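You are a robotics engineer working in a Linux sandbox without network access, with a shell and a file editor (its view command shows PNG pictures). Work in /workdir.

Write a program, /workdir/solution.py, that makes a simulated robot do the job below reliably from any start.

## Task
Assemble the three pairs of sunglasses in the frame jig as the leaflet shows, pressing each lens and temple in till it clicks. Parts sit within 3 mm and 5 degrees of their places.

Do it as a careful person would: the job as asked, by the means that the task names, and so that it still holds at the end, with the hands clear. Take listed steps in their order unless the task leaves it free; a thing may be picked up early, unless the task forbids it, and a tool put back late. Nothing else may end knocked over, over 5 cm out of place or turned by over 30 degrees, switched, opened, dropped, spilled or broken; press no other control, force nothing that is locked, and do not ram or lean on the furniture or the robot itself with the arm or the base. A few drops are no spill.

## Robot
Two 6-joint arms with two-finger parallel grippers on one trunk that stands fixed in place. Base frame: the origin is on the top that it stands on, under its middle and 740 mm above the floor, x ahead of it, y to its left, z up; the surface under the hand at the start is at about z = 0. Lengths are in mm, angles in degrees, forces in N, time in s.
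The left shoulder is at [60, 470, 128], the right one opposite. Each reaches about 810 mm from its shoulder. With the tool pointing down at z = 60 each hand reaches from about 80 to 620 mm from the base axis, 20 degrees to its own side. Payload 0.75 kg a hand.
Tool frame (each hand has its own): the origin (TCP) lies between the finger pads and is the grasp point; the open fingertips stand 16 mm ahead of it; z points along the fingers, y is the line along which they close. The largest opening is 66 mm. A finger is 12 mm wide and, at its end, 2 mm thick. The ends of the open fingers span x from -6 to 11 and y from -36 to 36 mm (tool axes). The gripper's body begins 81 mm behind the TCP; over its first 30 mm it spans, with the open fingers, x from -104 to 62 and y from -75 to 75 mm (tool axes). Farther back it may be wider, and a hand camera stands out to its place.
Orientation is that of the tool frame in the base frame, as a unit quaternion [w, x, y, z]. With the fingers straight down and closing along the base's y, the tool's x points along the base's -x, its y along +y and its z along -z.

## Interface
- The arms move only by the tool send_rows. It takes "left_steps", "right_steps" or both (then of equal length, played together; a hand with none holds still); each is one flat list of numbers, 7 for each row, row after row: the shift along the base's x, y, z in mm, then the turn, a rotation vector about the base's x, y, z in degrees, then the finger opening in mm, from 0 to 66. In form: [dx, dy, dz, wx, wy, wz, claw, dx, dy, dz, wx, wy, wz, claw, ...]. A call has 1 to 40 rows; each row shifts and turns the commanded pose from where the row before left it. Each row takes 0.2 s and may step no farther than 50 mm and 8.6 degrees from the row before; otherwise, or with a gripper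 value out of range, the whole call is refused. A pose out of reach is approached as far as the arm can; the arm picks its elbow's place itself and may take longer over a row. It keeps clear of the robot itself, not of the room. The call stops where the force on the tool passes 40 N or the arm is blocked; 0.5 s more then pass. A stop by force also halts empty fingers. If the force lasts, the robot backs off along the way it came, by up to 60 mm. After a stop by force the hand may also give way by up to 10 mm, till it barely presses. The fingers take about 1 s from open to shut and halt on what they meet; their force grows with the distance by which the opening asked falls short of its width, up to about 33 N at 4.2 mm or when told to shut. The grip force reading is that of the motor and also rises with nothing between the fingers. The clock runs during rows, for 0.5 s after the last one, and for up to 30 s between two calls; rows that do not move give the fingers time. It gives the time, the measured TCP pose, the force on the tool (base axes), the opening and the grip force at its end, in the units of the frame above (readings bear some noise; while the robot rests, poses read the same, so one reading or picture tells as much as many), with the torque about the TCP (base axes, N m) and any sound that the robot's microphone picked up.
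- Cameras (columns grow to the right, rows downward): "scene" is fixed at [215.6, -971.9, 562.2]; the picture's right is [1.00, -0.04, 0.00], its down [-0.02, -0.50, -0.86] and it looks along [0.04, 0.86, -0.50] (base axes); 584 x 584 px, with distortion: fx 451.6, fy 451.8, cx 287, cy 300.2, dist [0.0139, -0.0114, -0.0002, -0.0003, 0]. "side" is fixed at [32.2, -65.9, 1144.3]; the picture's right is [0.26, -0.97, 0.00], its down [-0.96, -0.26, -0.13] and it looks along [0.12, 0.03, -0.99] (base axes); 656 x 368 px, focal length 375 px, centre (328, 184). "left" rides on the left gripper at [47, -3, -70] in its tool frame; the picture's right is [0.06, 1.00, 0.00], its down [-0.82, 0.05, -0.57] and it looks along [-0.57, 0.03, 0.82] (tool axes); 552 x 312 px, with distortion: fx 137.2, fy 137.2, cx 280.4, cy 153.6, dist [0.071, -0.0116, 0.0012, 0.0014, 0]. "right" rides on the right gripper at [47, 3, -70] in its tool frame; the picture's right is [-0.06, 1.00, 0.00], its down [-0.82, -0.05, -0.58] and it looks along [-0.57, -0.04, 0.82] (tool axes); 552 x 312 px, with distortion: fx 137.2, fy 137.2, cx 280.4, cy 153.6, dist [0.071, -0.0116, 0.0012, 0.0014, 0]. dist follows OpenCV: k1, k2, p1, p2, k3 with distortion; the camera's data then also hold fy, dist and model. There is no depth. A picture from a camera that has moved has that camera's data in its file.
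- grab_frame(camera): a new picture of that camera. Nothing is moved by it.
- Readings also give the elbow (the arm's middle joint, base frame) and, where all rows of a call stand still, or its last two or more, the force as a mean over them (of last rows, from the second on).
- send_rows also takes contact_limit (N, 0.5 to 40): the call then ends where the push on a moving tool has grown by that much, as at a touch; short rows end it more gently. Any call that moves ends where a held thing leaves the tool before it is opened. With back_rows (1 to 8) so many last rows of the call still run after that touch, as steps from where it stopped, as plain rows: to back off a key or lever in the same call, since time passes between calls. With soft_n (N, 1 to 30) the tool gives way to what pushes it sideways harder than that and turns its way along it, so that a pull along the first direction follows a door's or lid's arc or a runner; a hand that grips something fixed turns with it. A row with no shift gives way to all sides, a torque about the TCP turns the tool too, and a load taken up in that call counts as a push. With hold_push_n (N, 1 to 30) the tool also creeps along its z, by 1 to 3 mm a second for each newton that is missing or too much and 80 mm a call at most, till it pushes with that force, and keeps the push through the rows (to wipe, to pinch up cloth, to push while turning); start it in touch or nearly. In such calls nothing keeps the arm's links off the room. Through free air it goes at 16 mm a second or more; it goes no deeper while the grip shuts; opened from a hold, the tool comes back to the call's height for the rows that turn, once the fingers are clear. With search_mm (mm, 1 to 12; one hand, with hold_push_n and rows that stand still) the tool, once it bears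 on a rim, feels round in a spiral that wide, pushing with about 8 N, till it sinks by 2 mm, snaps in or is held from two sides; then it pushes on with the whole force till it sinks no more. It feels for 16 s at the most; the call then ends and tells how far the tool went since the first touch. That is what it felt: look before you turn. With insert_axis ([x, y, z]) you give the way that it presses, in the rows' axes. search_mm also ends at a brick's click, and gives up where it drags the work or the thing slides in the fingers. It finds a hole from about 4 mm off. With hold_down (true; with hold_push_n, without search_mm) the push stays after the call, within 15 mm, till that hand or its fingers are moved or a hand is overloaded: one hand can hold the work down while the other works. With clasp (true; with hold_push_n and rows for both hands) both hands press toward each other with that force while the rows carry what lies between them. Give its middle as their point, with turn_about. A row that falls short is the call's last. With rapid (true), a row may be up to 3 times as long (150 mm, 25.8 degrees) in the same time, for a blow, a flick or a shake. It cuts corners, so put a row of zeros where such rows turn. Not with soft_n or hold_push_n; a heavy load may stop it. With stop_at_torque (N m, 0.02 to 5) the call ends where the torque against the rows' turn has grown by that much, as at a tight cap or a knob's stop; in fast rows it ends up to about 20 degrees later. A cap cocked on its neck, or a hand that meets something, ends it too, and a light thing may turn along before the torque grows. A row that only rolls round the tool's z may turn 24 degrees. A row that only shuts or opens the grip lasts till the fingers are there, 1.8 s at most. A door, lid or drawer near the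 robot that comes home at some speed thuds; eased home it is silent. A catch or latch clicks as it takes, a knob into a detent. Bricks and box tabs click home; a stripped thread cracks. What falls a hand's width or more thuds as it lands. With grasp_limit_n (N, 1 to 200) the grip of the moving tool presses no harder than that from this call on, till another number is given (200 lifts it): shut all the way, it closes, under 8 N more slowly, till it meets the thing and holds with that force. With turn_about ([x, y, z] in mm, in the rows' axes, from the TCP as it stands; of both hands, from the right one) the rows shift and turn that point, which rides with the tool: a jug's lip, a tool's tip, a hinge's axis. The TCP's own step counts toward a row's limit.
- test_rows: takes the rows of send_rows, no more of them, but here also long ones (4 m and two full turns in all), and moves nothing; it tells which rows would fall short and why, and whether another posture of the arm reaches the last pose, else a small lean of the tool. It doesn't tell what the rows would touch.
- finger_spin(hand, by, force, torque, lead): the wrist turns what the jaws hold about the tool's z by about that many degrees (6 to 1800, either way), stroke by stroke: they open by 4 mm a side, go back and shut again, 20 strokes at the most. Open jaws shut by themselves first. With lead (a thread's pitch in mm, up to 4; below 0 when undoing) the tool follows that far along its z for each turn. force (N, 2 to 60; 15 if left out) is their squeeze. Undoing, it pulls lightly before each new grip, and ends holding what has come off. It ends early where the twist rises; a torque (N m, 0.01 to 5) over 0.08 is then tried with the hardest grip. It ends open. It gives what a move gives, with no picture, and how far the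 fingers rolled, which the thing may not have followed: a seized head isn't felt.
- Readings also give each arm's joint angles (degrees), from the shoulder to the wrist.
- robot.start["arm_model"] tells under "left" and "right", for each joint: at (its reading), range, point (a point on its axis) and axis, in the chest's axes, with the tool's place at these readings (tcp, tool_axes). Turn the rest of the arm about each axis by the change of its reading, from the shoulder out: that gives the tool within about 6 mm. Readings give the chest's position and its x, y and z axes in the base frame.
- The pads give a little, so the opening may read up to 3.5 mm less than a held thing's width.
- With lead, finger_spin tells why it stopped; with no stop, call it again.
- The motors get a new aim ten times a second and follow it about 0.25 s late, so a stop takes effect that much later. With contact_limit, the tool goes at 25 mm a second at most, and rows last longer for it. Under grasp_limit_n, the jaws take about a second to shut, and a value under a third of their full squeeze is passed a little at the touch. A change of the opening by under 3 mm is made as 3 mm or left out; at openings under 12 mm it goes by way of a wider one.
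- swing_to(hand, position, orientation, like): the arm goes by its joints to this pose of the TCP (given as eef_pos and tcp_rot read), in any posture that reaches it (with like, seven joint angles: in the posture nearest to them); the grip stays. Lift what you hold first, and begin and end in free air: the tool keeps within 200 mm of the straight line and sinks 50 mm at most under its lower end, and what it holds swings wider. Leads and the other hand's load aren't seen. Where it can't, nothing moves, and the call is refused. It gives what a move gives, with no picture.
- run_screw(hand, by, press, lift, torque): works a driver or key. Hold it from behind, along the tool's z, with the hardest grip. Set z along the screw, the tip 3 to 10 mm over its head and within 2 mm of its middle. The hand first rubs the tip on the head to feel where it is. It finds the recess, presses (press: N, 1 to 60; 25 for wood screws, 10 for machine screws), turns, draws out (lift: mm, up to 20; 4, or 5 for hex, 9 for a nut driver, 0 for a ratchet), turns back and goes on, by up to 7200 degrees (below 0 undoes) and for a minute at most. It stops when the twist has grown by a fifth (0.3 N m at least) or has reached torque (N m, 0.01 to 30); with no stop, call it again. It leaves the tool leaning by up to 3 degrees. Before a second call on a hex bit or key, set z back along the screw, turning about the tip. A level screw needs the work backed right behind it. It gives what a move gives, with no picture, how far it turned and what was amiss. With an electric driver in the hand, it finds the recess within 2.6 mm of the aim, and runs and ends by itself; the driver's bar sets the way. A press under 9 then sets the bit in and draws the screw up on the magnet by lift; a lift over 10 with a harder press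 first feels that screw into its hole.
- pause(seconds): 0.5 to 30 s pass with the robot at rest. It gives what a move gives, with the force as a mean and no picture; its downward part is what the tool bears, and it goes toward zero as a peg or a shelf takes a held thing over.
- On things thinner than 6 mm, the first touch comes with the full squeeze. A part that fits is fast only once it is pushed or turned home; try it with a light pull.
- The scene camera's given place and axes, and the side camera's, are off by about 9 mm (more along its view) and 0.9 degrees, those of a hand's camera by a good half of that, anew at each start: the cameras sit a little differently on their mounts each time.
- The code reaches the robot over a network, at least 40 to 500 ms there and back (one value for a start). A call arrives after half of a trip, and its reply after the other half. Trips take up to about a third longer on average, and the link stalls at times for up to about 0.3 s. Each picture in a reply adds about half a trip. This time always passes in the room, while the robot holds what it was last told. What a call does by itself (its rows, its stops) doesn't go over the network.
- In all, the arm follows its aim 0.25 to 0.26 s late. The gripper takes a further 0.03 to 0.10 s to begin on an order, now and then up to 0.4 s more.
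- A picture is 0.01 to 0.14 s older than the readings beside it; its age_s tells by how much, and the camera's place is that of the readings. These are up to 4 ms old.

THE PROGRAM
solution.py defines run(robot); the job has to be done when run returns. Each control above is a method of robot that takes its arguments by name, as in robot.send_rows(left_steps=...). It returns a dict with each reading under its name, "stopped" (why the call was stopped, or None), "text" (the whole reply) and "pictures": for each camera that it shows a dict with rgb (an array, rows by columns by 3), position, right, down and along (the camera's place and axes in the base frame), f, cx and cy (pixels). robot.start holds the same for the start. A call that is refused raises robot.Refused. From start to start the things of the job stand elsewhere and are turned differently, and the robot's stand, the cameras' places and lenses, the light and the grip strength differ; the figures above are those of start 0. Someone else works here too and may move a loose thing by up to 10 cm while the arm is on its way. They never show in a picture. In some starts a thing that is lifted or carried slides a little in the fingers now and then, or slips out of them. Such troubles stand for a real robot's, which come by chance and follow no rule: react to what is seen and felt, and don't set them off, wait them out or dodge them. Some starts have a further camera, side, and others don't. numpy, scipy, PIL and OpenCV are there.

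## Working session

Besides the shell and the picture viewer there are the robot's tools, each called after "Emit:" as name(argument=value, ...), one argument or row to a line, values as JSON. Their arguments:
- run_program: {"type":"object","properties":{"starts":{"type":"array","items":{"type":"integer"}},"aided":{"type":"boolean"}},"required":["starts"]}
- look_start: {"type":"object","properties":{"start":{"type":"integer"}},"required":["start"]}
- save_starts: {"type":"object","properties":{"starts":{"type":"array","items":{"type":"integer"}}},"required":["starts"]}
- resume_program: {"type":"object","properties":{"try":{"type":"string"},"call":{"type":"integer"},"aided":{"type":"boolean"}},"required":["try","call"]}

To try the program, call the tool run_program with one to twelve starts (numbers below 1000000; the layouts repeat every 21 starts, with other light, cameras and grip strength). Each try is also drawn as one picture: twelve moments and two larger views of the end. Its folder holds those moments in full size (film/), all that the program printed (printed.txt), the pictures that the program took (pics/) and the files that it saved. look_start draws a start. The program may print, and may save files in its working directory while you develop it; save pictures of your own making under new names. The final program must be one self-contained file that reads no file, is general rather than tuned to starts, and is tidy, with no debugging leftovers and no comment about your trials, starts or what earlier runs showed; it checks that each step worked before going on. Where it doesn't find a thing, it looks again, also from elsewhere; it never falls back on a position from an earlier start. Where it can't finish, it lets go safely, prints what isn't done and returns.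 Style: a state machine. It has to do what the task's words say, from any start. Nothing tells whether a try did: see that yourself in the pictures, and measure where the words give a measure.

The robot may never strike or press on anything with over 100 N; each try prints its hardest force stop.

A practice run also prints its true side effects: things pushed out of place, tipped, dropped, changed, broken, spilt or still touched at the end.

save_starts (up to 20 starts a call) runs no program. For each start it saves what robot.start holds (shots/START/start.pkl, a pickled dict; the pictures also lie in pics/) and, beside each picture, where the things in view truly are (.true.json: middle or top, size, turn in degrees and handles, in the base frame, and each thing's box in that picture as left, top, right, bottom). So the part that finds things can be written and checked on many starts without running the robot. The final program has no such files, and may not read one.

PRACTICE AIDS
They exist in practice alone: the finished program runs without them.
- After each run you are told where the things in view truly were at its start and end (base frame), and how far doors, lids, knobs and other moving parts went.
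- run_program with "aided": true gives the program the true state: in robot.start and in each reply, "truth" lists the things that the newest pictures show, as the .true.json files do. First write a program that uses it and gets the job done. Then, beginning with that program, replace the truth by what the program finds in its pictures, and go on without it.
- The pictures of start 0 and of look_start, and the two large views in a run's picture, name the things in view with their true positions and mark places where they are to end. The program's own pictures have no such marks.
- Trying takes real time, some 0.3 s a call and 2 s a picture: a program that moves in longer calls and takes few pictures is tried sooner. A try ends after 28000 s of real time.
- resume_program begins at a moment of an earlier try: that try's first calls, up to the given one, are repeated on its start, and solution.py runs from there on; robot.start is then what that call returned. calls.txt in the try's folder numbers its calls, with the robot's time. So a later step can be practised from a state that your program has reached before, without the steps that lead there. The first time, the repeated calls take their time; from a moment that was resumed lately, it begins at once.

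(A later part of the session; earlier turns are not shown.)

```bash
cd /workdir && cat src/g_finding.py; cat p_run.py
```

```text
# ---------------------------------------------------------------- finding the fixtures and the parts

WORKPLACE = (-330, 340), (-540, 470)
FIXTURES = {"rest": (REST, 1), "tray": (TRAY, -1), "holder": (HOLDER, -1)}


def blend(chart, shots, height, images):
    """Mean of the images' values at the cells, near cameras counting more; 0 where none sees the cell."""
    total, weights = 0, 1e-3
    for shot, image in zip(shots, images):
        values, seen = chart.view(shot, height, image)
        weight = seen * (300 / norm(chart.points(height) - shot.pose[:3, 3])) ** 6
        total, weights = total + weight * values, weights + weight
    return total / weights


def covered(points, pose, corners, margin):
    """Whether points lie over a box, seen from above."""
    local = carry(inverse(pose), points)[..., :2]
    return ((local > corners[:, :2].min(0) - margin) & (local < corners[:, :2].max(0) + margin)).all(-1)


def find_fixtures(shots):
    """The leaflet, the front rest, the lens tray and the temple holder, as far as they are seen."""
    chart, pale = Chart(*WORKPLACE, 3.0), [np.float32(paleness(shot.rgb)) for shot in shots]
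    cells = chart.points(0)
    taken = covered(cells, np.eye(4), JIG_PLATE, 2)
    points, weights = edge_stamp(LEAFLET[0] * [15, 1, 1], 12)
    foot = points[:, 0] < 30
    score, yaw = chart.sweep([blend(chart, shots, 0, pale) * ~taken], [(points[foot], weights[foot])], np.arange(-20, 21))
    _, pose = chart.peaks(np.where(cells[..., 0] > JIG_PLATE[:, 0].max(), score, -1), yaw, 1, 30)[0]
    found = {"leaflet": (pose @ ry(LEAFLET_LEAN), LEAFLET)}
    taken |= covered(cells, pose, LEAFLET[0] * [60, 1.1, 1], 2)
    for name, (pieces, side) in FIXTURES.items():
        layer = np.where(taken, -1, blend(chart, shots, pieces[0][:, 2].max(), pale))
        score, yaw = chart.sweep([layer], [edge_stamp(pieces[0], 9)], np.arange(-90, 90, 2))
        score, pose = chart.peaks(np.where(side * cells[..., 1] > 0, score, -1), yaw, 1, 30)[0]
        if score > 0.4:
            found[name] = fit_fixture(pieces, shots, pose).pose, pieces
            taken |= covered(cells, found[name][0], pieces[0], 2)
    return found


def fit_fixture(pieces, shots, pose):
    plate = Model(pieces[:1], "pale", spacing=6.0)
    return fit(lambda at, reach: [group for shot in shots for group in plate.observe(shot, at, reach)],
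               pose, information(10, 10, 0.01, 0.01, 0.01, 5), (4, 3, 2, 1))


def tinted(rgb, colour):
    """For each pixel, how much it has the tint of a pair's lenses, or of any pair's, judged against the mat's colour."""
    red, light, blue = np.moveaxis(np.log((rgb + 4) / (np.median(np.r_[rgb[is_mat(rgb)], [(50, 90, 60)]], axis=0) + 4)), -1, 0)
    red, blue = red - light, blue - light
    misfit = {"red": np.hypot((red - 0.47) / 0.15, (blue - 0.31) / 0.1) + np.maximum(light + 0.2, 0) / 0.15,
              "brown": np.maximum(0.9 - red + blue, 0) / 0.25 + np.maximum(red - 1.35, 0) / 0.15,
              "black": np.hypot((red - 1.66 * blue - 0.15) / 0.08, blue / 0.25) + np.maximum(light + 0.15, 0) / 0.15}
    return np.exp(-0.5 * misfit.get(colour, np.min(list(misfit.values()), axis=0)) ** 2)


def disc(shot, distance, radius):
    """A kernel that covers a radius (mm) in a picture taken from some distance."""
    return cv2.getStructuringElement(cv2.MORPH_ELLIPSE, (2 * min(int(radius * shot.focal[0] / distance), 39) + 3,) * 2)


def cues(shot, distance, part):
    """For each pixel, how much it looks like a given part, and how much like a plug."""
    rgb = cv2.GaussianBlur(shot.rgb, None, 1.2 if part.kind == "lens" else 0.6)
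    if part.kind == "lens":
        light = rgb[..., 1] * is_mat(rgb)
        shaded = (1 - light / (cv2.morphologyEx(light, cv2.MORPH_CLOSE, np.ones_like(disc(shot, distance, 26))) + 1)) * is_mat(rgb)
        like = np.float32(np.maximum(tinted(rgb, part.colour), np.clip(4 * shaded - 0.4, 0, 0.85) * (part.colour not in ("red", "brown"))))
        like = cv2.morphologyEx(cv2.GaussianBlur(like, None, 1), cv2.MORPH_OPEN, disc(shot, distance, 4))
        return np.dstack([like, 0 * like])
    kernel = disc(shot, distance, 10)
    light, green, mat = rgb[..., 1].copy(), greenness(rgb), is_mat(rgb)
    ground_light, ground_green = (cv2.morphologyEx(image, cv2.MORPH_CLOSE, kernel) for image in (light, green))
    bare = mat & (green > 0.7 * np.median(np.r_[green[mat], 40]))
    darker = 1.5 * (1 - light / (ground_light + 1)) * ~bare
    faded = 1.2 * (1 - green / np.maximum(ground_green, 1)) * (ground_green > 0.12 * ground_light + 4)
    dark = np.clip(np.maximum(darker, faded), 0, 1)
    metal = np.clip(3 * rgb.min(-1) / np.percentile(np.r_[light[mat], 120], 60) - 1.5, 0, 1)
    return np.float32(np.dstack([dark, dark * metal]))


def showing(shots, points, count=4):
    """The pictures that show most of the points from near by."""
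    worth = [shot.shows(points).mean() / norm(points.mean(0) - shot.pose[:3, 3]) for shot in shots]
    return [shots[k] for k in np.argsort(worth)[::-1][:count] if worth[k] > 0.35 * max(worth)]


def screened(shots, fixtures):
    """The pictures, with a note of what the fixtures hide."""
    for shot in shots:
        shot.surface = np.zeros(shot.free.shape, np.uint8)
        for name, (pose, pieces) in fixtures.items():
            for height in (250,) if name == "leaflet" else (12, 18, 23, 28, 34):
                slices = [np.maximum(piece, [-np.inf, -np.inf, height % 250]) for piece in pieces if piece[:, 2].max() >= height]
                shot.surface = np.maximum(shot.surface, height * shot.cover(slices, pose))
    return shots


def without(shots, parts, margin=1):
    """The pictures with some parts masked out."""
    shots = [copy.copy(shot) for shot in shots]
    for shot, part in itertools.product(shots, parts):
        shot.free = shot.free & 1 - shot.cover(part.model.pieces, part.pose, margin)
    return shots


def seek(part, shots, axes, spreads, floor=None):
    """Coarse pose at which a part's stamp matches the pictures, and how well, by a narrowing random search.

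    The part is shifted along the given axes and turned about them.
    """
    random, (points, weights) = np.random.default_rng(0), part.stamp
    arms, distances = carry(inverse(axes) @ part.pose, points), [norm(part.middle - shot.pose[:3, 3]) for shot in shots]
    images = [cues(shot, distance, part) for shot, distance in zip(shots, distances)]
    mean, covariance = np.zeros(6), np.diag(np.square(spreads))
    for blur in np.geomspace(4.0, 1.5, 9):
        steps = random.multivariate_normal(mean, covariance, 500)
        spins = Rotation.from_rotvec(steps[:, 3:], degrees=True).as_matrix()
        points = carry(axes, arms @ spins.transpose(0, 2, 1) + steps[:, None, :3])
        total, count = 0.2 * np.array([0.3, 0]), 0.2
        for shot, image, distance in zip(shots, images, distances):
            pixels = shot.pixels(points)
            seen = shot.sees(pixels, points[..., 2])[..., None]
            total = total + seen * shot.sample(pixels, cv2.GaussianBlur(image, None, blur * shot.focal[0] / distance))
            count = count + seen
        match = (total / count * weights).sum((1, 2))
        score = match - 0.002 * norm(steps / spreads) ** 2
        if floor is not None:
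            score -= 0.01 * np.abs((points[..., 2] - floor(points))[:, weights[:, 0] > 0].min(1) - 2.5)
        best = steps[np.argsort(-score)[:40]]
        mean, covariance = best.mean(0), 1.2 * np.cov(best.T, ddof=0) + np.outer(best.mean(0) - mean, best.mean(0) - mean)
    return axes @ nudged(np.eye(4), mean) @ inverse(axes) @ part.pose, float(np.sort(match)[-20])


def fit_part(part, shots, pose, prior, widths=(3, 2, 1, 0.7)):
    return fit(lambda at, reach: [g for shot in shots for g in part.model.observe(shot, at, reach)], pose, prior, widths)


def lying(side, face):
    """Pose of a temple that lies along x on level ground; face is 1 where its left face is on top."""
    return shift(-70, 0, 2.5) @ ry(90) @ rz(90 * face) @ rz(-10 * side)


def redness(part, shots):
    """How much redder than the mat a part is, glare left out."""
    points = carry(part.pose, part.spine[part.spine[:, 2] > 16] if part.kind == "temple" else part.spine)
    colours = [shot.sample(shot.pixels(points)[None])[0][shot.shows(points)] for shot in shots]
    colours, mat = (np.concatenate(found + [np.ones((1, 3))]) for found in (colours, [s.rgb[is_mat(s.rgb)] for s in shots]))
    colours = colours[colours.min(1) <= np.percentile(colours.min(1), 60)]
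    return np.log((np.median(colours, axis=0) + 3) / (np.median(mat, axis=0) + 3)) @ [1, -1, 0]


def twin(part):
    """The part of the other hand that lies closest to a lens or a temple."""
    other = Part(part.kind, part.pose, -part.side)
    if part.kind == "temple":
        spin = Rotation.align_vectors(part.points - part.middle, other.spine - other.spine.mean(0))[0].as_matrix()
        other.pose = frame(spin, part.middle - spin @ other.spine.mean(0))
    return other


def variants(part):
    """Other ways in which a lens or a temple may lie at about the same place."""
    if part.kind == "temple":
        return [Part("temple", part.pose @ rz(180), -part.side, part.colour)]
    return [Part("lens", shift(*part.middle) @ rz(yaw), side, part.colour) for yaw in range(0, 360, 40) for side in (1, -1)]


def examine(part, shots, floor):
    """Fits a part to pictures of the place where it is thought to lie."""
    coarse, match = seek(part, shots, shift(*part.middle), np.array([6, 6, 6, 7, 7, 5.0]), floor)
    found = fit_part(part, shots, coarse, information(4, 4, 4, 5, 5, 5), (2, 1.5, 1, 0.7))
    if part.kind == "lens":
        flat = shift(*found.pose[:2, 3], floor(carry(found.pose, part.spine)).max()) @ rz(heading(found.pose[:3, 0]))
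        flat = fit_part(part, shots, flat, information(4, 4, 0.5, 0.5, 0.5, 5))
        found = flat if flat.score > found.score - 0.06 else found
    part.pose = found.pose
    part.quality = found.score * match - 0.015 * max((part.points[:, 2] - floor(part.points)).min() - 10, 0)
    return part


def leftness(part, shots):
    """By how much the left one of a pair fits the pictures better than the right one."""
    return sum(each.side * fit_part(each, shots, each.pose, information(4, 4, 4, 5, 5, 5), (2, 1, 0.7, 0.5, 0.5)).score
               for each in (part, twin(part)))


def spot(shape, shots, floor, area=WORKPLACE, count=10):
    """Whatever in the pictures looks like a given part, the likeliest first."""
    kind, chart, heights = shape.kind, Chart(*area, 2.0), (3, 12, 22, 36)
    images = [cues(shot, max(shot.pose[2, 3], 100), shape) for shot in shots]
    layers = [[cv2.GaussianBlur(blend(chart, shots, height, [image[..., k].copy() for image in images]), None, 0.8)
               for k in range(2 if kind == "temple" else 1)] for height in heights]
    spotted = []
    for rest in [lying(shape.side, 1), lying(shape.side, -1)] if kind == "temple" else [np.eye(4)]:
        stamps = [(carry(rest, shape.stamp[0])[weights != 0, :2], weights[weights != 0]) for weights in shape.stamp[1].T]
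        peaks = [(score, shift(z=height - 3) @ pose) for height, layer in zip(heights, layers)
                 for score, pose in chart.peaks(*chart.sweep(layer, stamps, np.arange(0, 360, 5)), count, 10)]
        tried = []
        for score, pose in sorted(peaks, key=lambda peak: -peak[0]):
            if score > 0.25 and all(norm(difference(pose, other) * [1, 1, 0, 0, 0, 1]) > 18 for other in tried):
                tried.append(pose)
                part = Part(kind, pose @ rest, shape.side, shape.colour)
                spotted.append(examine(part, showing(shots, part.points), floor))
    distinct = []
    for part in sorted(spotted, key=lambda part: -part.quality):
        if overlap(part, distinct) < 0.45:
            distinct.append(part)
    return distinct


def overlap(part, others):
    """Share of a part that lies where others lie, seen from above."""
    if not others:
        return 0.0
    tree = cKDTree(np.concatenate([other.points for other in others]) * [1, 1, 0.3])
    return np.mean(tree.query(part.points * [1, 1, 0.3])[0] < 5)
import glob
def snapshot(robot,obj):
    n=LOG[-1]['n'] if LOG else robot.n; a=obj.room.arms
    pickle.dump(dict(n=n,obj=to_plain(obj)),open(f'snap_{n}.pkl','wb'))
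    builtins.print(n,robot.t,*a[0].reply['left_eef_pos'],*a[1].reply['right_eef_pos'],file=open('snaps.txt','a'))
def find_snap(robot):
    k=os.getcwd().split('_')[-1]; best=None
    for f in sorted(glob.glob(f'/workdir/runs/*_{k}/snaps.txt')):
        for l in open(f):
            v=list(map(float,l.split())); d=abs(v[1]-robot.start['t'])/3+norm(np.array(v[2:])-(list(robot.start['left_eef_pos'])+list(robot.start['right_eef_pos'])))
            if best is None or d<=best[0]: best=d,f.replace('snaps.txt',f'snap_{int(v[0])}.pkl')
    return best
def run(robot):
  robot=Spy(robot)
  try:
    if robot.start.get('t',0)<1: job=Job(robot); state=job.prepare
    else:
        d,f=find_snap(robot)
        if os.path.exists('/workdir/snap.txt'): f=open('/workdir/snap.txt').read().strip()
        s=pickle.load(open(f,'rb')); robot.n=s['n']; job=from_plain(s['obj'],robot); print('resume',f,d); state=job.choose
        for p in job.room.parts: p.set_side(p.side)
        for (kind,c,side),p in job.filled.items():
            if kind=='lens': F=job.filled['front',c,0]; F.model=Model(F.model.pieces+[p.model.pieces[0]+[0,side*EYE_CENTRE,LENS_SEAT]])
        for a in job.room.arms: a.note(robot.start)
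    if os.path.exists('/workdir/hook.py'): exec(open('/workdir/hook.py').read(),globals(),dict(job=job,robot=robot))
    (globals().get('EXPERIMENT') or job.run)(state)
    builtins.print('filled',len(job.filled),'setbacks',len(job.setbacks),'t',robot.t)
  except Exception: print(traceback.format_exc()); builtins.print('CRASH')
  finally: dump()
```

```bash
cd /workdir && cat src/d_arm.py src/f_room.py
```

```text
# ---------------------------------------------------------------- an arm

class Setback(Exception):
    """A step did not go as planned and has to be tried anew."""


FRICTION_BAND = np.array([0.18, 0.6, 0.4, 0.2, 0.2, 0.2])
IDLE_BAND, LOAD_FRICTION = np.array([0.16, 0.46, 0.33, 0.14, 0.21, 0.17]), np.array([0, 0.5, 0.3, 0.3, 0, 0])
CREEP = np.array([0.17, 0.03, 0.1, 0.2, 0.2, 0.2])
JOINT_STIFFNESS = np.array([43.0, 265.0, 227.0, 78.0, 37.0, 10.4])
WEIGHT_SHARES, SAG = np.array([0.27, 0.465, 0.265]), np.array([0, 0.19, 0.11, 0.47, 0.25, 0])
STEP_NOISE = np.array([0.04, 0.06, 0.06, 0.15, 0.07, 0.15])
OPEN, EMPTY, MID_REACH = 66.0, 1.5, 350.0


def sagging(q):
    """How far the arm's own weight turns each joint."""
    heights = [WEIGHT_SHARES @ np.array(links(np.zeros(3), q + step))[:, 2, 3] for step in np.r_[[np.zeros(6)], 0.01 * np.eye(6)]]
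    return SAG * (heights[0] - heights[1:]) / 0.01


class Friction:
    """Running estimate of how the joints follow their aims.

    A joint only creeps until its aim lies beyond a lead plus or minus a band; both grow with the weight
    that it bears. Whenever the tool is told to turn, it also takes up a small unknown twist, which stays
    as long as it is only shifted.
    """

    def __init__(self):
        self.state, self.sag = np.r_[np.zeros(6), IDLE_BAND, 0, 0, 0], np.zeros(6)
        self.spread = np.diag(np.r_[0.25 * FRICTION_BAND, 0.25 * FRICTION_BAND, 0, 0, 0] ** 2)

    def band(self, sag):
        return self.state[6:12] + LOAD_FRICTION * np.abs(sag)

    def aim(self, q, way=0):
        """The aims that bring the joints to rest at q, each turning its way."""
        sag = sagging(q)
        return q + self.state[:6] - sag + way * self.band(sag)

    def disturb(self, drift, twist=0.0):
        if twist:
            self.state[12:] = self.spread[12:] = self.spread[:, 12:] = 0
        self.spread += np.diag(np.r_[drift * FRICTION_BAND * [0.3, 1, 1, 1, 1, 0.3], 0.3 * drift * FRICTION_BAND, [twist] * 3] ** 2)

    def pull(self, gaps, twisting):
        return gaps + twisting @ self.state[12:] - self.state[:6] + self.sag

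    def response(self, gaps, twisting):
        """How far the joints will move; twisting tells how a twist of the tool changes their aims."""
        pull, band = self.pull(gaps, twisting), self.band(self.sag)
        return pull - (1 - CREEP) * np.clip(pull, -band, band)

    def slack(self, gaps, twisting):
        """How far the aims could grow before the joints move."""
        return np.maximum(self.band(self.sag) - self.pull(gaps, twisting), 0)

    def learn(self, gaps, twisting, moved, noise):
        pull, band = self.pull(gaps, twisting), self.band(self.sag)
        way = np.where(np.abs(moved) > CREEP * band + 1.5 * noise, np.sign(moved), np.sign(pull) * (np.abs(pull) > band))
        share = np.where(way == 0, CREEP, 1)
        rows = np.c_[-np.diag(share), -np.diag(way * (1 - CREEP)), share[:, None] * twisting]
        gain = self.spread @ rows.T @ np.linalg.inv(rows @ self.spread @ rows.T + np.diag(noise**2))
        self.state += gain @ (moved - share * pull + way * (1 - CREEP) * band)
        self.state[6:12] = np.clip(self.state[6:12], 0.3 * IDLE_BAND, 3 * IDLE_BAND)
        self.spread -= gain @ rows @ self.spread


class Arm:
    """One arm with its camera. Poses are true ones in the jig's frame, joints are as they are read."""

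    def __init__(self, robot, side):
        self.robot, self.side, self.sign = robot, side, 1 if side == "left" else -1
        start = robot.start
        self.shoulder = np.add(start["chest position"], start["arm_model"][side]["point"][1])
        self.mount, self.offsets, self.friction = shift(-MID_REACH), np.zeros(6), Friction()
        self.claw, self.load, self.grip, self.other, self.clicked = OPEN, None, np.eye(4), None, False
        self.note(start)
        self.command, self.adrift = self.read_pose, True
        self.view = Shot(start["pictures"][side])
        self.read_camera = self.camera = inverse(self.read_pose) @ self.view.pose

    def note(self, reply):
        w, x, y, z = reply[self.side + "_tcp_rot"]
        self.read_pose = frame(Rotation.from_quat([x, y, z, w]).as_matrix(), reply[self.side + "_eef_pos"])
        q = backward(self.shoulder, self.read_pose)
        angles = np.delete(reply[self.side + "_joint angles"], 2) * np.where([1, 0, 0, 1, 0, 1], -self.sign, 1)
        slopes = jacobian(self.shoulder, q)
        self.q = q + np.linalg.solve(slopes.T @ slopes + 0.7 * np.eye(6), 0.7 * np.clip(angles - q, -0.5, 0.5))
        self.opening, self.reply, self.friction.sag = reply[self.side + "_grip_width"], reply, sagging(self.q)

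    def hear(self, reply):
        self.note(reply)
        self.other.note(reply)
        self.clicked |= any(sound in str(reply.get("heard")) for sound in ("snap", "click"))

    def place(self, q):
        return self.mount @ forward(self.shoulder, q + self.offsets)

    @property
    def pose(self):
        return self.place(self.q)

    @property
    def aim(self):
        return backward(self.shoulder, self.command)

    def joints(self, pose):
        """Joints for a pose; None where it is out of reach."""
        q = backward(self.shoulder, inverse(self.mount) @ pose)
        if q is None or (q - self.offsets < JOINT_LOW).any() or (q - self.offsets > JOINT_HIGH).any():
            return None
        return q - self.offsets

    def reach(self, pose):
        """Joints for a pose or, where that is just too far, for one a little nearer."""
        inward = unit(carry(self.mount, self.shoulder) - carry(pose, (0, 0, -HAND)))
        for way in np.arange(0, 12, 0.25):
            q = self.joints(shift(*way * inward) @ pose)
            if q is not None:
                return q
        raise Setback(f"the {self.side} arm cannot reach that far")

    def bulk(self, q):
        """Points on the hand's body and the forearm."""
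        elbow, _, tool = links(self.shoulder, q + self.offsets)
        return carry(self.mount, np.r_[carry(tool, HAND_SKIN), carry(elbow @ ry(q[2] - 90), FOREARM_SKIN)])

    def body(self, q):
        """Points on the forearm, the hand, its fingers and its load."""
        points = finger_skin(self.claw if self.load is None else self.opening)
        if self.load is not None:
            points = np.r_[points, carry(inverse(self.grip), self.load.spine)]
        return np.r_[self.bulk(q), carry(self.place(q), points)]

    def anchor(self):
        """Gives the arm an absolute goal where it is, so that its commanded pose is known exactly."""
        goal = forward(self.shoulder, self.friction.aim(self.q))
        x, y, z, w = Rotation.from_matrix(goal[:3, :3]).as_quat().tolist()
        try:
            self.hear(self.robot.swing_to(hand=self.side, position=goal[:3, 3].tolist(), orientation=[w, x, y, z],
                                          like=self.reply[self.side + "_joint angles"]))
            self.command, self.adrift = self.read_pose if self.reply["stopped"] else goal, False
        except self.robot.Refused:
            pass

    def send(self, commands, **options):
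        """Sends one row for each commanded pose; tells whether all of them ran."""
        for first in range(0, len(commands), 40):
            poses = [self.command, *commands[first:first + 40]]
            rows = [float(v) for a, b in zip(poses, poses[1:]) for v in (*difference(b, a), self.claw)]
            self.hear(self.robot.send_rows(**{self.side + "_steps": rows}, **options))
            if self.reply["stopped"] or "out of reach" in self.reply["text"]:
                self.command, self.adrift = self.read_pose, True
                return False
            self.command = poses[-1]
        return True

    def play(self, aims, **options):
        return self.send([forward(self.shoulder, aim) for aim in aims], **options)

    def paced(self, aims, length=45.0, angle=8.2):
        """The aims with as many between them as the limits of a row ask for."""
        rows, last = [], self.aim
        for aim in aims:
            ways = [forward(self.shoulder, q) for q in np.linspace(last, aim, 9)]
            longest = np.max([(norm(step[:3]) / length, norm(step[3:]) / angle)
                              for step in map(difference, ways[1:], ways)])
            rows += list(np.linspace(last, aim, int(8 * longest) + 2)[1:])
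            last = aim
        return rows

    def drive(self, aims, length=45.0):
        self.friction.disturb(0.06, 0.25)
        if not self.play(self.paced(aims, length)):
            raise Setback(f"the {self.side} arm was stopped on its way")

    def travel(self, waypoints):
        """A quick move by the joints through free air."""
        before = [self.q, *waypoints][-2]
        way = np.sign(waypoints[-1] - before) * (np.abs(waypoints[-1] - before) > FRICTION_BAND)
        aims = [self.friction.aim(q) for q in waypoints[:-1]] + [self.friction.aim(waypoints[-1], way)]
        self.drive(np.repeat(aims, 2, axis=0), 45.0 if self.load is None else 32.0)
        self.friction.disturb(0.15)
        self.learn_from(before, 0.35 * FRICTION_BAND + 0.1)

    def learn_from(self, before, noise):
        twisting = np.linalg.inv(jacobian(self.shoulder, self.q))[:, 3:]
        self.friction.learn(self.aim - before, twisting, self.q - before, noise)

    def line(self, goal, pace):
        """Joints along the straight way to a pose, and the way each joint turns there."""
        poses = between(self.pose, goal, steps_needed(self.pose, goal, pace, pace / 2))
        path = np.array([self.q] + [self.reach(pose) for pose in poses])
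        return path, np.clip(np.diff(path, axis=0) * len(poses) / 0.04, -1, 1)

    def glide(self, goal, pace=6.0, force=None):
        """A straight move in which each joint's aim leads it by its friction, ending in a push if one is given."""
        path, ways = self.line(goal, pace)
        aims = list(map(self.friction.aim, path, [ways[0], *ways]))
        if force is not None:
            aims += list(aims[-1] + np.linspace(0, 1, 2 + int(norm(force) / 3))[1:, None] * self.strain(force))
        self.drive(aims + aims[-1:])
        if force is None and not self.adrift:
            self.learn_from(path[0], 0.2 * FRICTION_BAND + 0.06)

    def descend(self, goal, point, tolerance=1.5):
        """Glides down to a pose, if need be anew, till a point on the tool is near its place and the shoulder leads."""
        if self.adrift:
            self.anchor()
        for again in (True, True, True, False):
            shoulder = self.q[1]
            self.glide(goal)
            miss = carry(goal, point) - carry(self.pose, point)
            print('   descend', miss, difference(goal, self.pose)[3:], self.q[1] - shoulder)  # dev
            if not again or (norm(miss * [1, 1, 0.35]) < tolerance and self.q[1] > shoulder + 0.08):
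                return
            self.glide(raised(goal, 16))

    def strain(self, force):
        """The turn of the joints' aims with which the fingertips exert a force."""
        slopes = jacobian(self.shoulder, self.q)
        levers = slopes[:3] + np.radians(np.cross(slopes[3:].T, FINGERTIP * self.read_pose[:3, 2])).T
        return np.degrees(np.degrees(levers.T @ (force @ self.mount[:3, :3])) / 1000 / JOINT_STIFFNESS)

    def pressing(self, step, most=32):
        """Presses down harder and harder till a click is heard, yielding each force."""
        base = self.friction.aim(self.q, self.line(raised(self.pose, -1), 6)[1][-1])
        for force in range(step, most + 1, step):
            if self.clicked or not self.play(self.paced([base + self.strain(np.array([0, 0, -force]))] * 3)):
                return
            yield force

    def relax(self):
        """Puts each aim in the middle of its joint's band, so that the arm neither presses nor creeps."""
        self.drive([self.friction.aim(self.q)])

    def inch(self, point, miss, weights=(1, 1, 0.3), free=True):
        """One small shift of the command, chosen so that a point on the tool makes up for a miss.

        The shoulder is kept bearing on its friction, so that the tool can go on sinking evenly.
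        """
        aiming = np.linalg.inv(jacobian(self.shoulder, self.aim))
        slopes = np.array([carry(self.place(self.q + 0.01 * step), point) for step in np.eye(6)]).T
        slopes = 100 * (slopes - carry(self.pose, point)[:, None])
        before, gaps, random = self.q, self.aim - self.q, np.random.default_rng(0)
        best = np.zeros(3)
        for spread in (10, 4, 1.5, 0.5, 0.15):
            shifts = np.r_[[best], best + random.normal(0, spread, (2000, 3))]
            ahead = gaps + shifts @ aiming[:, :3].T
            moves, slack = self.friction.response(ahead, aiming[:, 3:]), self.friction.slack(ahead, aiming[:, 3:])
            cost = norm(np.c_[(moves @ slopes.T - miss) * weights, 0.05 * shifts, 0.12 * moves * norm(slopes.T), 6 * slack[:, 1]])
            best = shifts[np.where(norm(shifts) > 1.1, cost, np.inf).argmin()]
        if not self.send([shift(*best) @ self.command] * 2):
            raise Setback(f"the {self.side} arm was stopped on its way")
        if free:
            self.friction.disturb(0.04)
            self.friction.learn(self.aim - before, aiming[:, 3:], self.q - before, STEP_NOISE)

    def sink(self, point, goal, patience=2):
        """Lowers a point on the tool in small steps, steering it over a goal, till it is there or bears on something."""
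        miss, stalls = goal - carry(self.pose, point), 0
        for _ in range(16):
            if miss[2] > -0.5 or norm(miss[:2]) > 3 or stalls == patience:
                break
            self.inch(point, np.maximum(miss, [-np.inf, -np.inf, min(-1.2, miss[2] / 3)]), free=miss[2] < -2.5)
            before, miss = miss, goal - carry(self.pose, point)
            stalls += -2.5 < miss[2] < before[2] + 0.3
        return miss

    def lower(self, goal, point, height, tolerance, patience=2):
        """Brings a point on the tool down to its place at a pose, from some height on in small steps."""
        for _ in range(4):
            self.descend(raised(goal, height), point)
            miss = self.sink(point, carry(goal, point), patience)
            print('   sunk', miss)  # dev
            if norm(miss[:2]) < tolerance:
                return
            self.glide(raised(goal, height + 16))
        raise Setback(f"the {self.side} arm cannot be steered finely enough")

    def set_claw(self, claw, rows=3, **options):
        """Opens or shuts the fingers while the arm stands still."""
        self.claw = claw
        self.send([self.command] * rows, **options)

    def shut(self, squeeze):
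        self.set_claw(0, 10, grasp_limit_n=squeeze)

    def look(self):
        """A picture with the fingers masked out."""
        shot = Shot(self.robot.grab_frame(camera=self.side)["pictures"][self.side])
        shot.q, shot.opening, shot.tool = self.q, self.opening, self.pose
        shot.pose = shot.tool @ self.camera
        shot.free &= 1 - shot.cover(fingers(self.opening), shot.tool, 2)
        return shot

    def foresee(self, tool):
        """The camera as it would stand with the tool in a pose, and what its fingers would leave free."""
        shot = copy.copy(self.view)
        shot.pose = tool @ self.camera
        shot.free = self.view.free & 1 - shot.cover(fingers(self.claw if self.load is None else self.opening), tool, 2)
        return shot

    def viewpoint(self, target, distance, yaw, tilt=0.0, lean=0.0):
        """Tool pose from which the camera has a clear sight of a point."""
        return shift(*target) @ rz(yaw) @ DOWN @ ry(-tilt) @ rx(lean) @ shift(*[0.1 * distance, 0, -distance] - self.camera[:3, 3])
# ---------------------------------------------------------------- the parts, and keeping clear of things

class Part:
    """A front, a lens or a temple. Its colour is that of its pair; side is 1 for left and -1 for right."""

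    def __init__(self, kind, pose=None, side=-1, colour=None):
        self.kind, self.pose, self.colour = kind, pose, colour
        self.known, self.done, self.looks = False, False, 0
        self.quality, self.redness, self.leftness = 0.0, 0.0, 0.0
        self.set_side(side)

    def set_side(self, side):
        self.side = side
        if self.kind == "front":
            self.model, self.spine = Model(front_pieces()), front_spine()
            self.stamp = stamp((self.spine, 1, 0))
        elif self.kind == "lens":
            self.model, self.spine = Model(lens_pieces(side), "tinted"), lens_spine(side)
            self.stamp = stamp((self.spine, 1, 0), (level(eye_ring(5) * [1, side], 1.2), -0.7, 0))
        else:
            self.model, self.spine = Model(temple_pieces(side)), temple_spine(side)
            beyond = np.array([2.5 * self.spine[-1] - 1.5 * self.spine[-2], (0, 0, -6)])
            self.stamp = stamp((self.spine[3:], 0.93, -0.35), (self.spine[:3], 0.07, 0.25), (beyond, -0.15, 0))

    @property
    def points(self):
        return carry(self.pose, self.spine)

    @property
    def middle(self):
        return self.points.mean(0)

    @property
    def face(self):
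        """Which side of a lying temple is on top."""
        return 1 if self.pose[2, 1] > 0 else -1

    @property
    def upside_down(self):
        """Whether a part has to be turned over first; a lens then looks like one of the other hand."""
        return self.face != WORKING_FACE if self.kind == "temple" else self.leftness * self.side < 0

    def prefer(self, rivals):
        """Takes on the pose of a rival that suits the pictures clearly better."""
        best = max(rivals, key=lambda rival: rival.quality, default=self)
        if best.quality > max(self.quality + 0.05, LIKELY[self.kind]):
            self.pose, self.quality = best.pose, best.quality
            self.set_side(best.side)
            print('   instead', self.quality, self.middle)  # dev

    def __str__(self):  # dev
        return f"{self.colour} {self.kind} {self.side}"  # dev


def stamp(*groups):
    """Points with a weight for each of the two cues; the points of a group share its weights."""
    return (np.concatenate([points for points, *_ in groups]),
            np.concatenate([np.tile(weights, (len(points), 1)) / len(points) for points, *weights in groups]))


WORKING_FACE = -1
LIKELY, SURE, CERTAIN = {"front": 0.3, "lens": 0.3, "temple": 0.33}, {"front": 0.5, "lens": 0.4, "temple": 0.5}, 0.72
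PART_RADIUS, ARM_RADIUS, SHOULDER_RADIUS, FAR = 3.3, 9.0, 118.0, 30.0


class Room:
    """What stands where, and ways for the arms between it."""

    def __init__(self, arms):
        self.arms, self.parts = arms, []
        arms[0].other, arms[1].other = arms[1], arms[0]
        self.fixtures = {"jig": (np.eye(4), [JIG_PLATE] + SEATS)}

    @property
    def loose(self):
        return [part for part in self.parts if not part.done]

    def hiding(self, part):
        """The parts whose pixels are left out when a part is looked at; a lens lies on a front, not under it."""
        return [other for other in self.parts if other is not part and (other.known or other.quality > SURE[other.kind])
                and (part.kind, other.kind) != ("lens", "front")]

    def relief(self):
        """A function that gives the height of the fixtures under points."""
        chart = Chart(*WORKPLACE, 2.0)
        cells, heights = chart.points(0), np.zeros(chart.grid.shape[:2])
        for name, (pose, pieces) in self.fixtures.items():
            for piece in pieces if name != "leaflet" else []:
                heights = np.maximum(heights, covered(cells, pose, piece, 0) * piece[:, 2].max())

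        def floor(points):
            index = np.clip(np.rint((points[..., :2] - chart.grid[0, 0]) / chart.cell), 0, np.subtract(heights.shape, 1))
            return heights[tuple(np.moveaxis(index.astype(int), -1, 0))]
        return floor

    def gauge(self, arm, skip=(), ground=0.0):
        """A function that gives the distance of points, up to a limit, from all but the arm and the skipped things."""
        other, shoulder = arm.other, carry(arm.mount, arm.shoulder)
        blocks = [*self.fixtures.values(), (arm.mount, TRUNK), (other.mount @ shift(*other.shoulder[:2]), PEDESTAL),
                  (arm.mount @ shift(*arm.shoulder[:2]), PEDESTAL), (np.eye(4), NEIGHBOURS)]
        blocks = [(inverse(pose), np.min(pieces, 1), np.max(pieces, 1)) for pose, pieces in blocks]
        things = [part.points for part in self.parts if part not in (*skip, arm.load, other.load)]
        trees = [(cKDTree(np.concatenate(things)), PART_RADIUS)] if things else []
        if other not in skip:
            trees.append((cKDTree(other.body(other.q)), ARM_RADIUS))

        def distance(points):
            nearest = np.minimum(np.minimum(points[:, 2] - ground, FAR), norm(points - shoulder) - SHOULDER_RADIUS)
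            for into, low, high in blocks:
                local = carry(into, points)
                near = ((local > low.min(0) - FAR) & (local < high.max(0) + FAR)).all(1)
                if near.any():
                    beyond = np.maximum(low - local[near, None], local[near, None] - high)
                    gaps = norm(np.maximum(beyond, 0)) + np.minimum(beyond.max(-1), 0)
                    nearest[near] = np.minimum(nearest[near], gaps.min(1))
            for tree, radius in trees:
                nearest = np.minimum(nearest, tree.query(points, distance_upper_bound=radius + FAR)[0] - radius)
            return nearest
        return distance

    @staticmethod
    def is_free(arm, start, goal, distance, margin):
        """Whether a move by the joints keeps the margin, or near its ends as much as these have."""
        bodies = [arm.body(q) for q in np.linspace(start, goal, 4)]
        length = 3 * norm(np.diff(bodies, axis=0)).max()
        count, ends = int(length / margin) + 2, [distance(bodies[0]).min(), distance(bodies[-1]).min()]
        for k in sorted(range(1, count), key=lambda k: -(k & -k)):
            way = length * k / count
            needed = min(margin, ends[0] - 2 + 0.15 * way, ends[1] - 2 + 0.15 * (length - way))
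            if distance(arm.body(start + (goal - start) * k / count)).min() < max(needed, 1):
                return False
        return True

    @staticmethod
    def escapes(arm, q):
        """Joints with the tool higher, drawn back, or drawn in towards the shoulder."""
        pose, up = arm.place(q), np.array([0, 0, 1.0])
        inward, back = unit((carry(arm.mount, arm.shoulder) - pose[:3, 3]) * [1, 1, 0]), -pose[:3, 2]
        moves = [height * up for height in (35, 80, 150)] + [60 * back, 130 * back, 90 * inward + 50 * up, 60 * inward + 170 * up]
        reached = [arm.joints(shift(*move) @ pose) for move in moves]
        return [each for each in reached if each is not None] + [q - [0, angle, 0, 0, 0, 0] for angle in (5, 12, 24)]

    def route(self, arm, goal, skip=()):
        """Waypoints of a free way to the goal's joints."""
        distance = self.gauge(arm, skip)
        spare = [home(arm), *self.escapes(arm, arm.q), *self.escapes(arm, goal)]
        random = np.random.default_rng(0)
        for margin, extra in ((20, 0), (10, 0), (10, 25), (7, 60)):
            for end in (arm.q, goal) * extra:
                spare.append(np.clip(end + random.normal([0, -8, 0, 0, 0, 0], [12, 10, 15, 15, 15, 15]), JOINT_LOW, JOINT_HIGH))
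            stops = np.array([arm.q, goal] + [q for q in spare if distance(arm.body(q)).min() > margin])
            costs, free = effort(stops[:, None], stops) + 8, set()
            while True:
                total, previous = dijkstra(costs, indices=1, return_predecessors=True)
                if np.isinf(total[0]):
                    break
                path = [0]
                while path[-1] != 1:
                    path.append(previous[path[-1]])
                for a, b in zip(path, path[1:]):
                    if (a, b) not in free and not self.is_free(arm, stops[a], stops[b], distance, margin):
                        costs[a, b] = costs[b, a] = 0
                        break
                    free.add((a, b))
                else:
                    return list(stops[path[1:]])
        raise Setback(f"the {arm.side} arm finds no free way")

    def go(self, arm, goal, skip=()):
        if arm.adrift:
            arm.anchor()
        arm.travel(self.route(arm, arm.reach(goal) if goal.ndim == 2 else goal, skip))

    def park(self, arm):
        if np.abs(arm.q - home(arm)).max() > 5:
            self.go(arm, home(arm))
            arm.anchor()


def effort(start, goal):
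    return np.abs(goal - start) @ [1.5, 1.5, 1, 0.5, 0.5, 0.4]


def home(arm):
    """Joints with the hand high up and out of the other arm's way."""
    return backward(arm.shoulder, shift(300, arm.sign * 420, 250) @ DOWN)
```

```bash
cd /workdir && cat t71.py; cat lib.py; cat sb.sh rng.sh ed.py
```

```text
from t69 import *
import multiprocessing as mp
def offline(c):
    job,part,room=c['job'],c['part'],c['job'].room; g=Job.inspect.__globals__
    for (kind,col,side),p in job.filled.items():
        if kind=='lens': F=job.filled['front',col,0]; F.model=Model(F.model.pieces+[p.model.pieces[0]+[0,side*EYE_CENTRE,LENS_SEAT]])
    g['close_ups']=lambda *a:c['shots']; room.park=lambda a:None; g['print']=lambda *a,**k:None
    for s in c['shots']: s.n=0
    job.part=part; t0=time.time()
    for k in range(2):
        job.inspect()
        if part.known or part not in room.parts: break
    arm=room.arms[1]; t=c['t']; B=jig_truth(c['run']); P=carry(B,t['centre']); pts=carry(part.pose,np.concatenate(part.model.pieces)); mid=(pts.min(0)+pts.max(0))/2
    if part.kind=='lens':
        yaw=(heading(part.pose[:3,0])-heading(B[:3,0])-t['yaw']-90+180)%360-180; tilt=np.degrees(np.arccos(part.pose[2,2]))
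        extra=f"yaw {yaw:5.0f} tilt {tilt:3.0f}/{t['tilt']} side {part.side} lft {part.leftness:.2f} seen {leftness(part,without(screened(c['shots'],room.fixtures),[o for o in room.parts if o is not part and o.kind!='front'])):.2f}"
    else: mid=part.middle; extra=f"yaw {heading(part.pose[:3,2]):.0f} face {part.face} true {t['yaw']} {t['tilt']}"
    return f"{c['run'][4:]} {c['n']} {c['nm'][:12]} looks {k+1} {'known' if part.known else 'open ' if part in room.parts else 'lost '} q {part.quality:.2f} err {(mid-P).round(1)} {extra} {time.time()-t0:.0f}s"
if __name__=='__main__':
    C=cases(*sys.argv[1:])
    def f(i): return offline(C[i])
    with mp.Pool(2) as p:
        import builtins
        for r in p.map(f,range(len(C)),1): builtins.print(r)
import os,glob,pickle,time
os.environ.setdefault('OMP_NUM_THREADS','1'); os.environ.setdefault('OPENBLAS_NUM_THREADS','1')
_here=os.environ.get('SRC','/workdir/src')
for _f in sorted(glob.glob(_here+'/*.py')): exec(compile(open(_f).read(),_f,'exec'))
np.set_printoptions(precision=2,suppress=True,linewidth=200)
cv2.setNumThreads(1)
def load(run): return pickle.load(open(glob.glob(f'/workdir/runs/{run}/log.pkl')[0],'rb'))
def draw(shot,items,s=3,crop=None,gamma=0.8):
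    """items: (pieces,pose) or points"""
    im=cv2.resize((255*(shot.rgb[...,::-1]/255)**gamma).astype(np.uint8),None,fx=s,fy=s,interpolation=cv2.INTER_CUBIC)
    C=[(0,255,255),(255,0,255),(255,255,0),(0,128,255),(255,255,255)]; allp=[]
    for k,it in enumerate(items):
        P=silhouette(shot,it[0],it[1],2.0)[0] if isinstance(it,tuple) else np.reshape(it,(-1,3))
        uv=(shot.pixels(P)+0.5)*s-0.5; allp.append(uv)
        for u in uv:
            if np.abs(u).max()<1e4: cv2.circle(im,(int(u[0]*16),int(u[1]*16)),12,C[k%5],-1,cv2.LINE_AA,4)
    if crop:
        c=np.median(allp[0],0) if crop[0]<0 else None; w,h=abs(crop[0])*s,crop[1]*s
        if c is None: c=(allp[0].min(0)+allp[0].max(0))/2
        im=cv2.getRectSubPix(im,(int(w),int(h)),(float(np.round(c[0])),float(np.round(c[1]))))
    return im
from util import sheet,plot
def unpack(d):
    s=Shot.__new__(Shot); s.surface=None; s.__dict__.update(d); s.rgb=s.rgb.astype(np.float32); return s
def shots(run):
    out=[]
    for e in load(run):
        if e['kind']=='shot': s=unpack(e['shot']); s.side=e['side']; s.truth=e['truth']; s.n=e['n']; out.append(s)
    return out
def ortho(shot,T,xs,ys,res=.15,gamma=.8,grid=10):
    """view of plane z=0 of frame T; x to the right, y up"""
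    X,Y=np.meshgrid(np.arange(*xs,res),np.arange(ys[1],ys[0],-res)); P=carry(T,np.dstack([X,Y,0*X]))
    im=cv2.remap(shot.rgb,shot.pixels(P).astype(np.float32),None,cv2.INTER_CUBIC)
    im=np.ascontiguousarray((255*(np.clip(im[...,::-1],0,255)/255)**gamma).astype(np.uint8))
    if grid:
        for x in np.arange(np.ceil(xs[0]/grid)*grid,xs[1],grid):
            for y in np.arange(np.ceil(ys[0]/grid)*grid,ys[1],grid):
                cv2.circle(im,(int((x-xs[0])/res),int((ys[1]-y)/res)),3 if x==0 or y==0 else 1,(0,255,255),-1)
    return im
def mounts(run): e=load(run)[-1]; return dict(left=e['mounts'][0],right=e['mounts'][1]),e['T']
class Spy: pass
exec(open('/workdir/p_plain.py').read())
import traceback
def snap(run,k=-1):
    f=sorted(glob.glob(f'/workdir/runs/{run}/snap_*.pkl'),key=lambda f:int(f.split('_')[-1][:-4]))[k]
    return from_plain(pickle.load(open(f,'rb'))['obj'],None)

def shot_at(run,n):
    d=pickle.load(open(glob.glob(f'/workdir/runs/{run}/shot_{n}.pkl')[0],'rb')); s=unpack(d['shot']); s.side=d['side']; s.truth=d['truth']; return s
def shot_ids(run): return sorted(int(f.split('_')[-1][:-4]) for f in glob.glob(f'/workdir/runs/{run}/shot_*.pkl'))
def label(im,t): return cv2.putText(np.ascontiguousarray(im),str(t),(5,22),0,.7,(0,255,255),2)
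def show(ims,cols=2,out='v/a.png'):
    if os.path.exists(out): os.remove(out)
    sheet(ims,out,cols,1,False)
def pic(s,k=1.4,g=.75): return cv2.resize((255*(s.rgb[...,::-1]/255)**g).astype(np.uint8),None,fx=k,fy=k,interpolation=cv2.INTER_CUBIC)
def snap_at(run,n):
    fs=sorted(int(f.split('_')[-1][:-4]) for f in glob.glob(f'/workdir/runs/{run}/snap_*.pkl')); job=snap(run,max(i for i,k in enumerate(fs) if k<=n))
    for p in job.room.parts: p.set_side(p.side)
    return job
#!/bin/bash
for d in runs/$1_start*; do echo == $d $(tail -1 $d/printed.txt | cut -c1-60) attempts $(grep -c "   over" $d/dev.txt); grep -E "SETBACK|stopped|Traceback|left the tool" $d/dev.txt | sed "s/\[' .*//" | cut -c1-130 | uniq -c -f1 | sed 's/^ *//' ; done
rng () 
{ 
    awk -F'[][]' -v a=$2 -v b=$3 '$2>=a && $2<=b' runs/$1/dev.txt | grep -vE "\] (CHOOSE|PLAN) " | cut -c1-${4:-200}
}
def sub(f,old,new,cnt=1):
    f='/workdir/src/'+f; s=open(f).read(); assert old in s,(f,old); open(f,'w').write(s.replace(old,new,cnt))
def between(f,a,b,new):
    f='/workdir/src/'+f; s=open(f).read(); i=s.index(a); j=s.index(b,i) if b else len(s); open(f,'w').write(s[:i]+new+s[j:])
```

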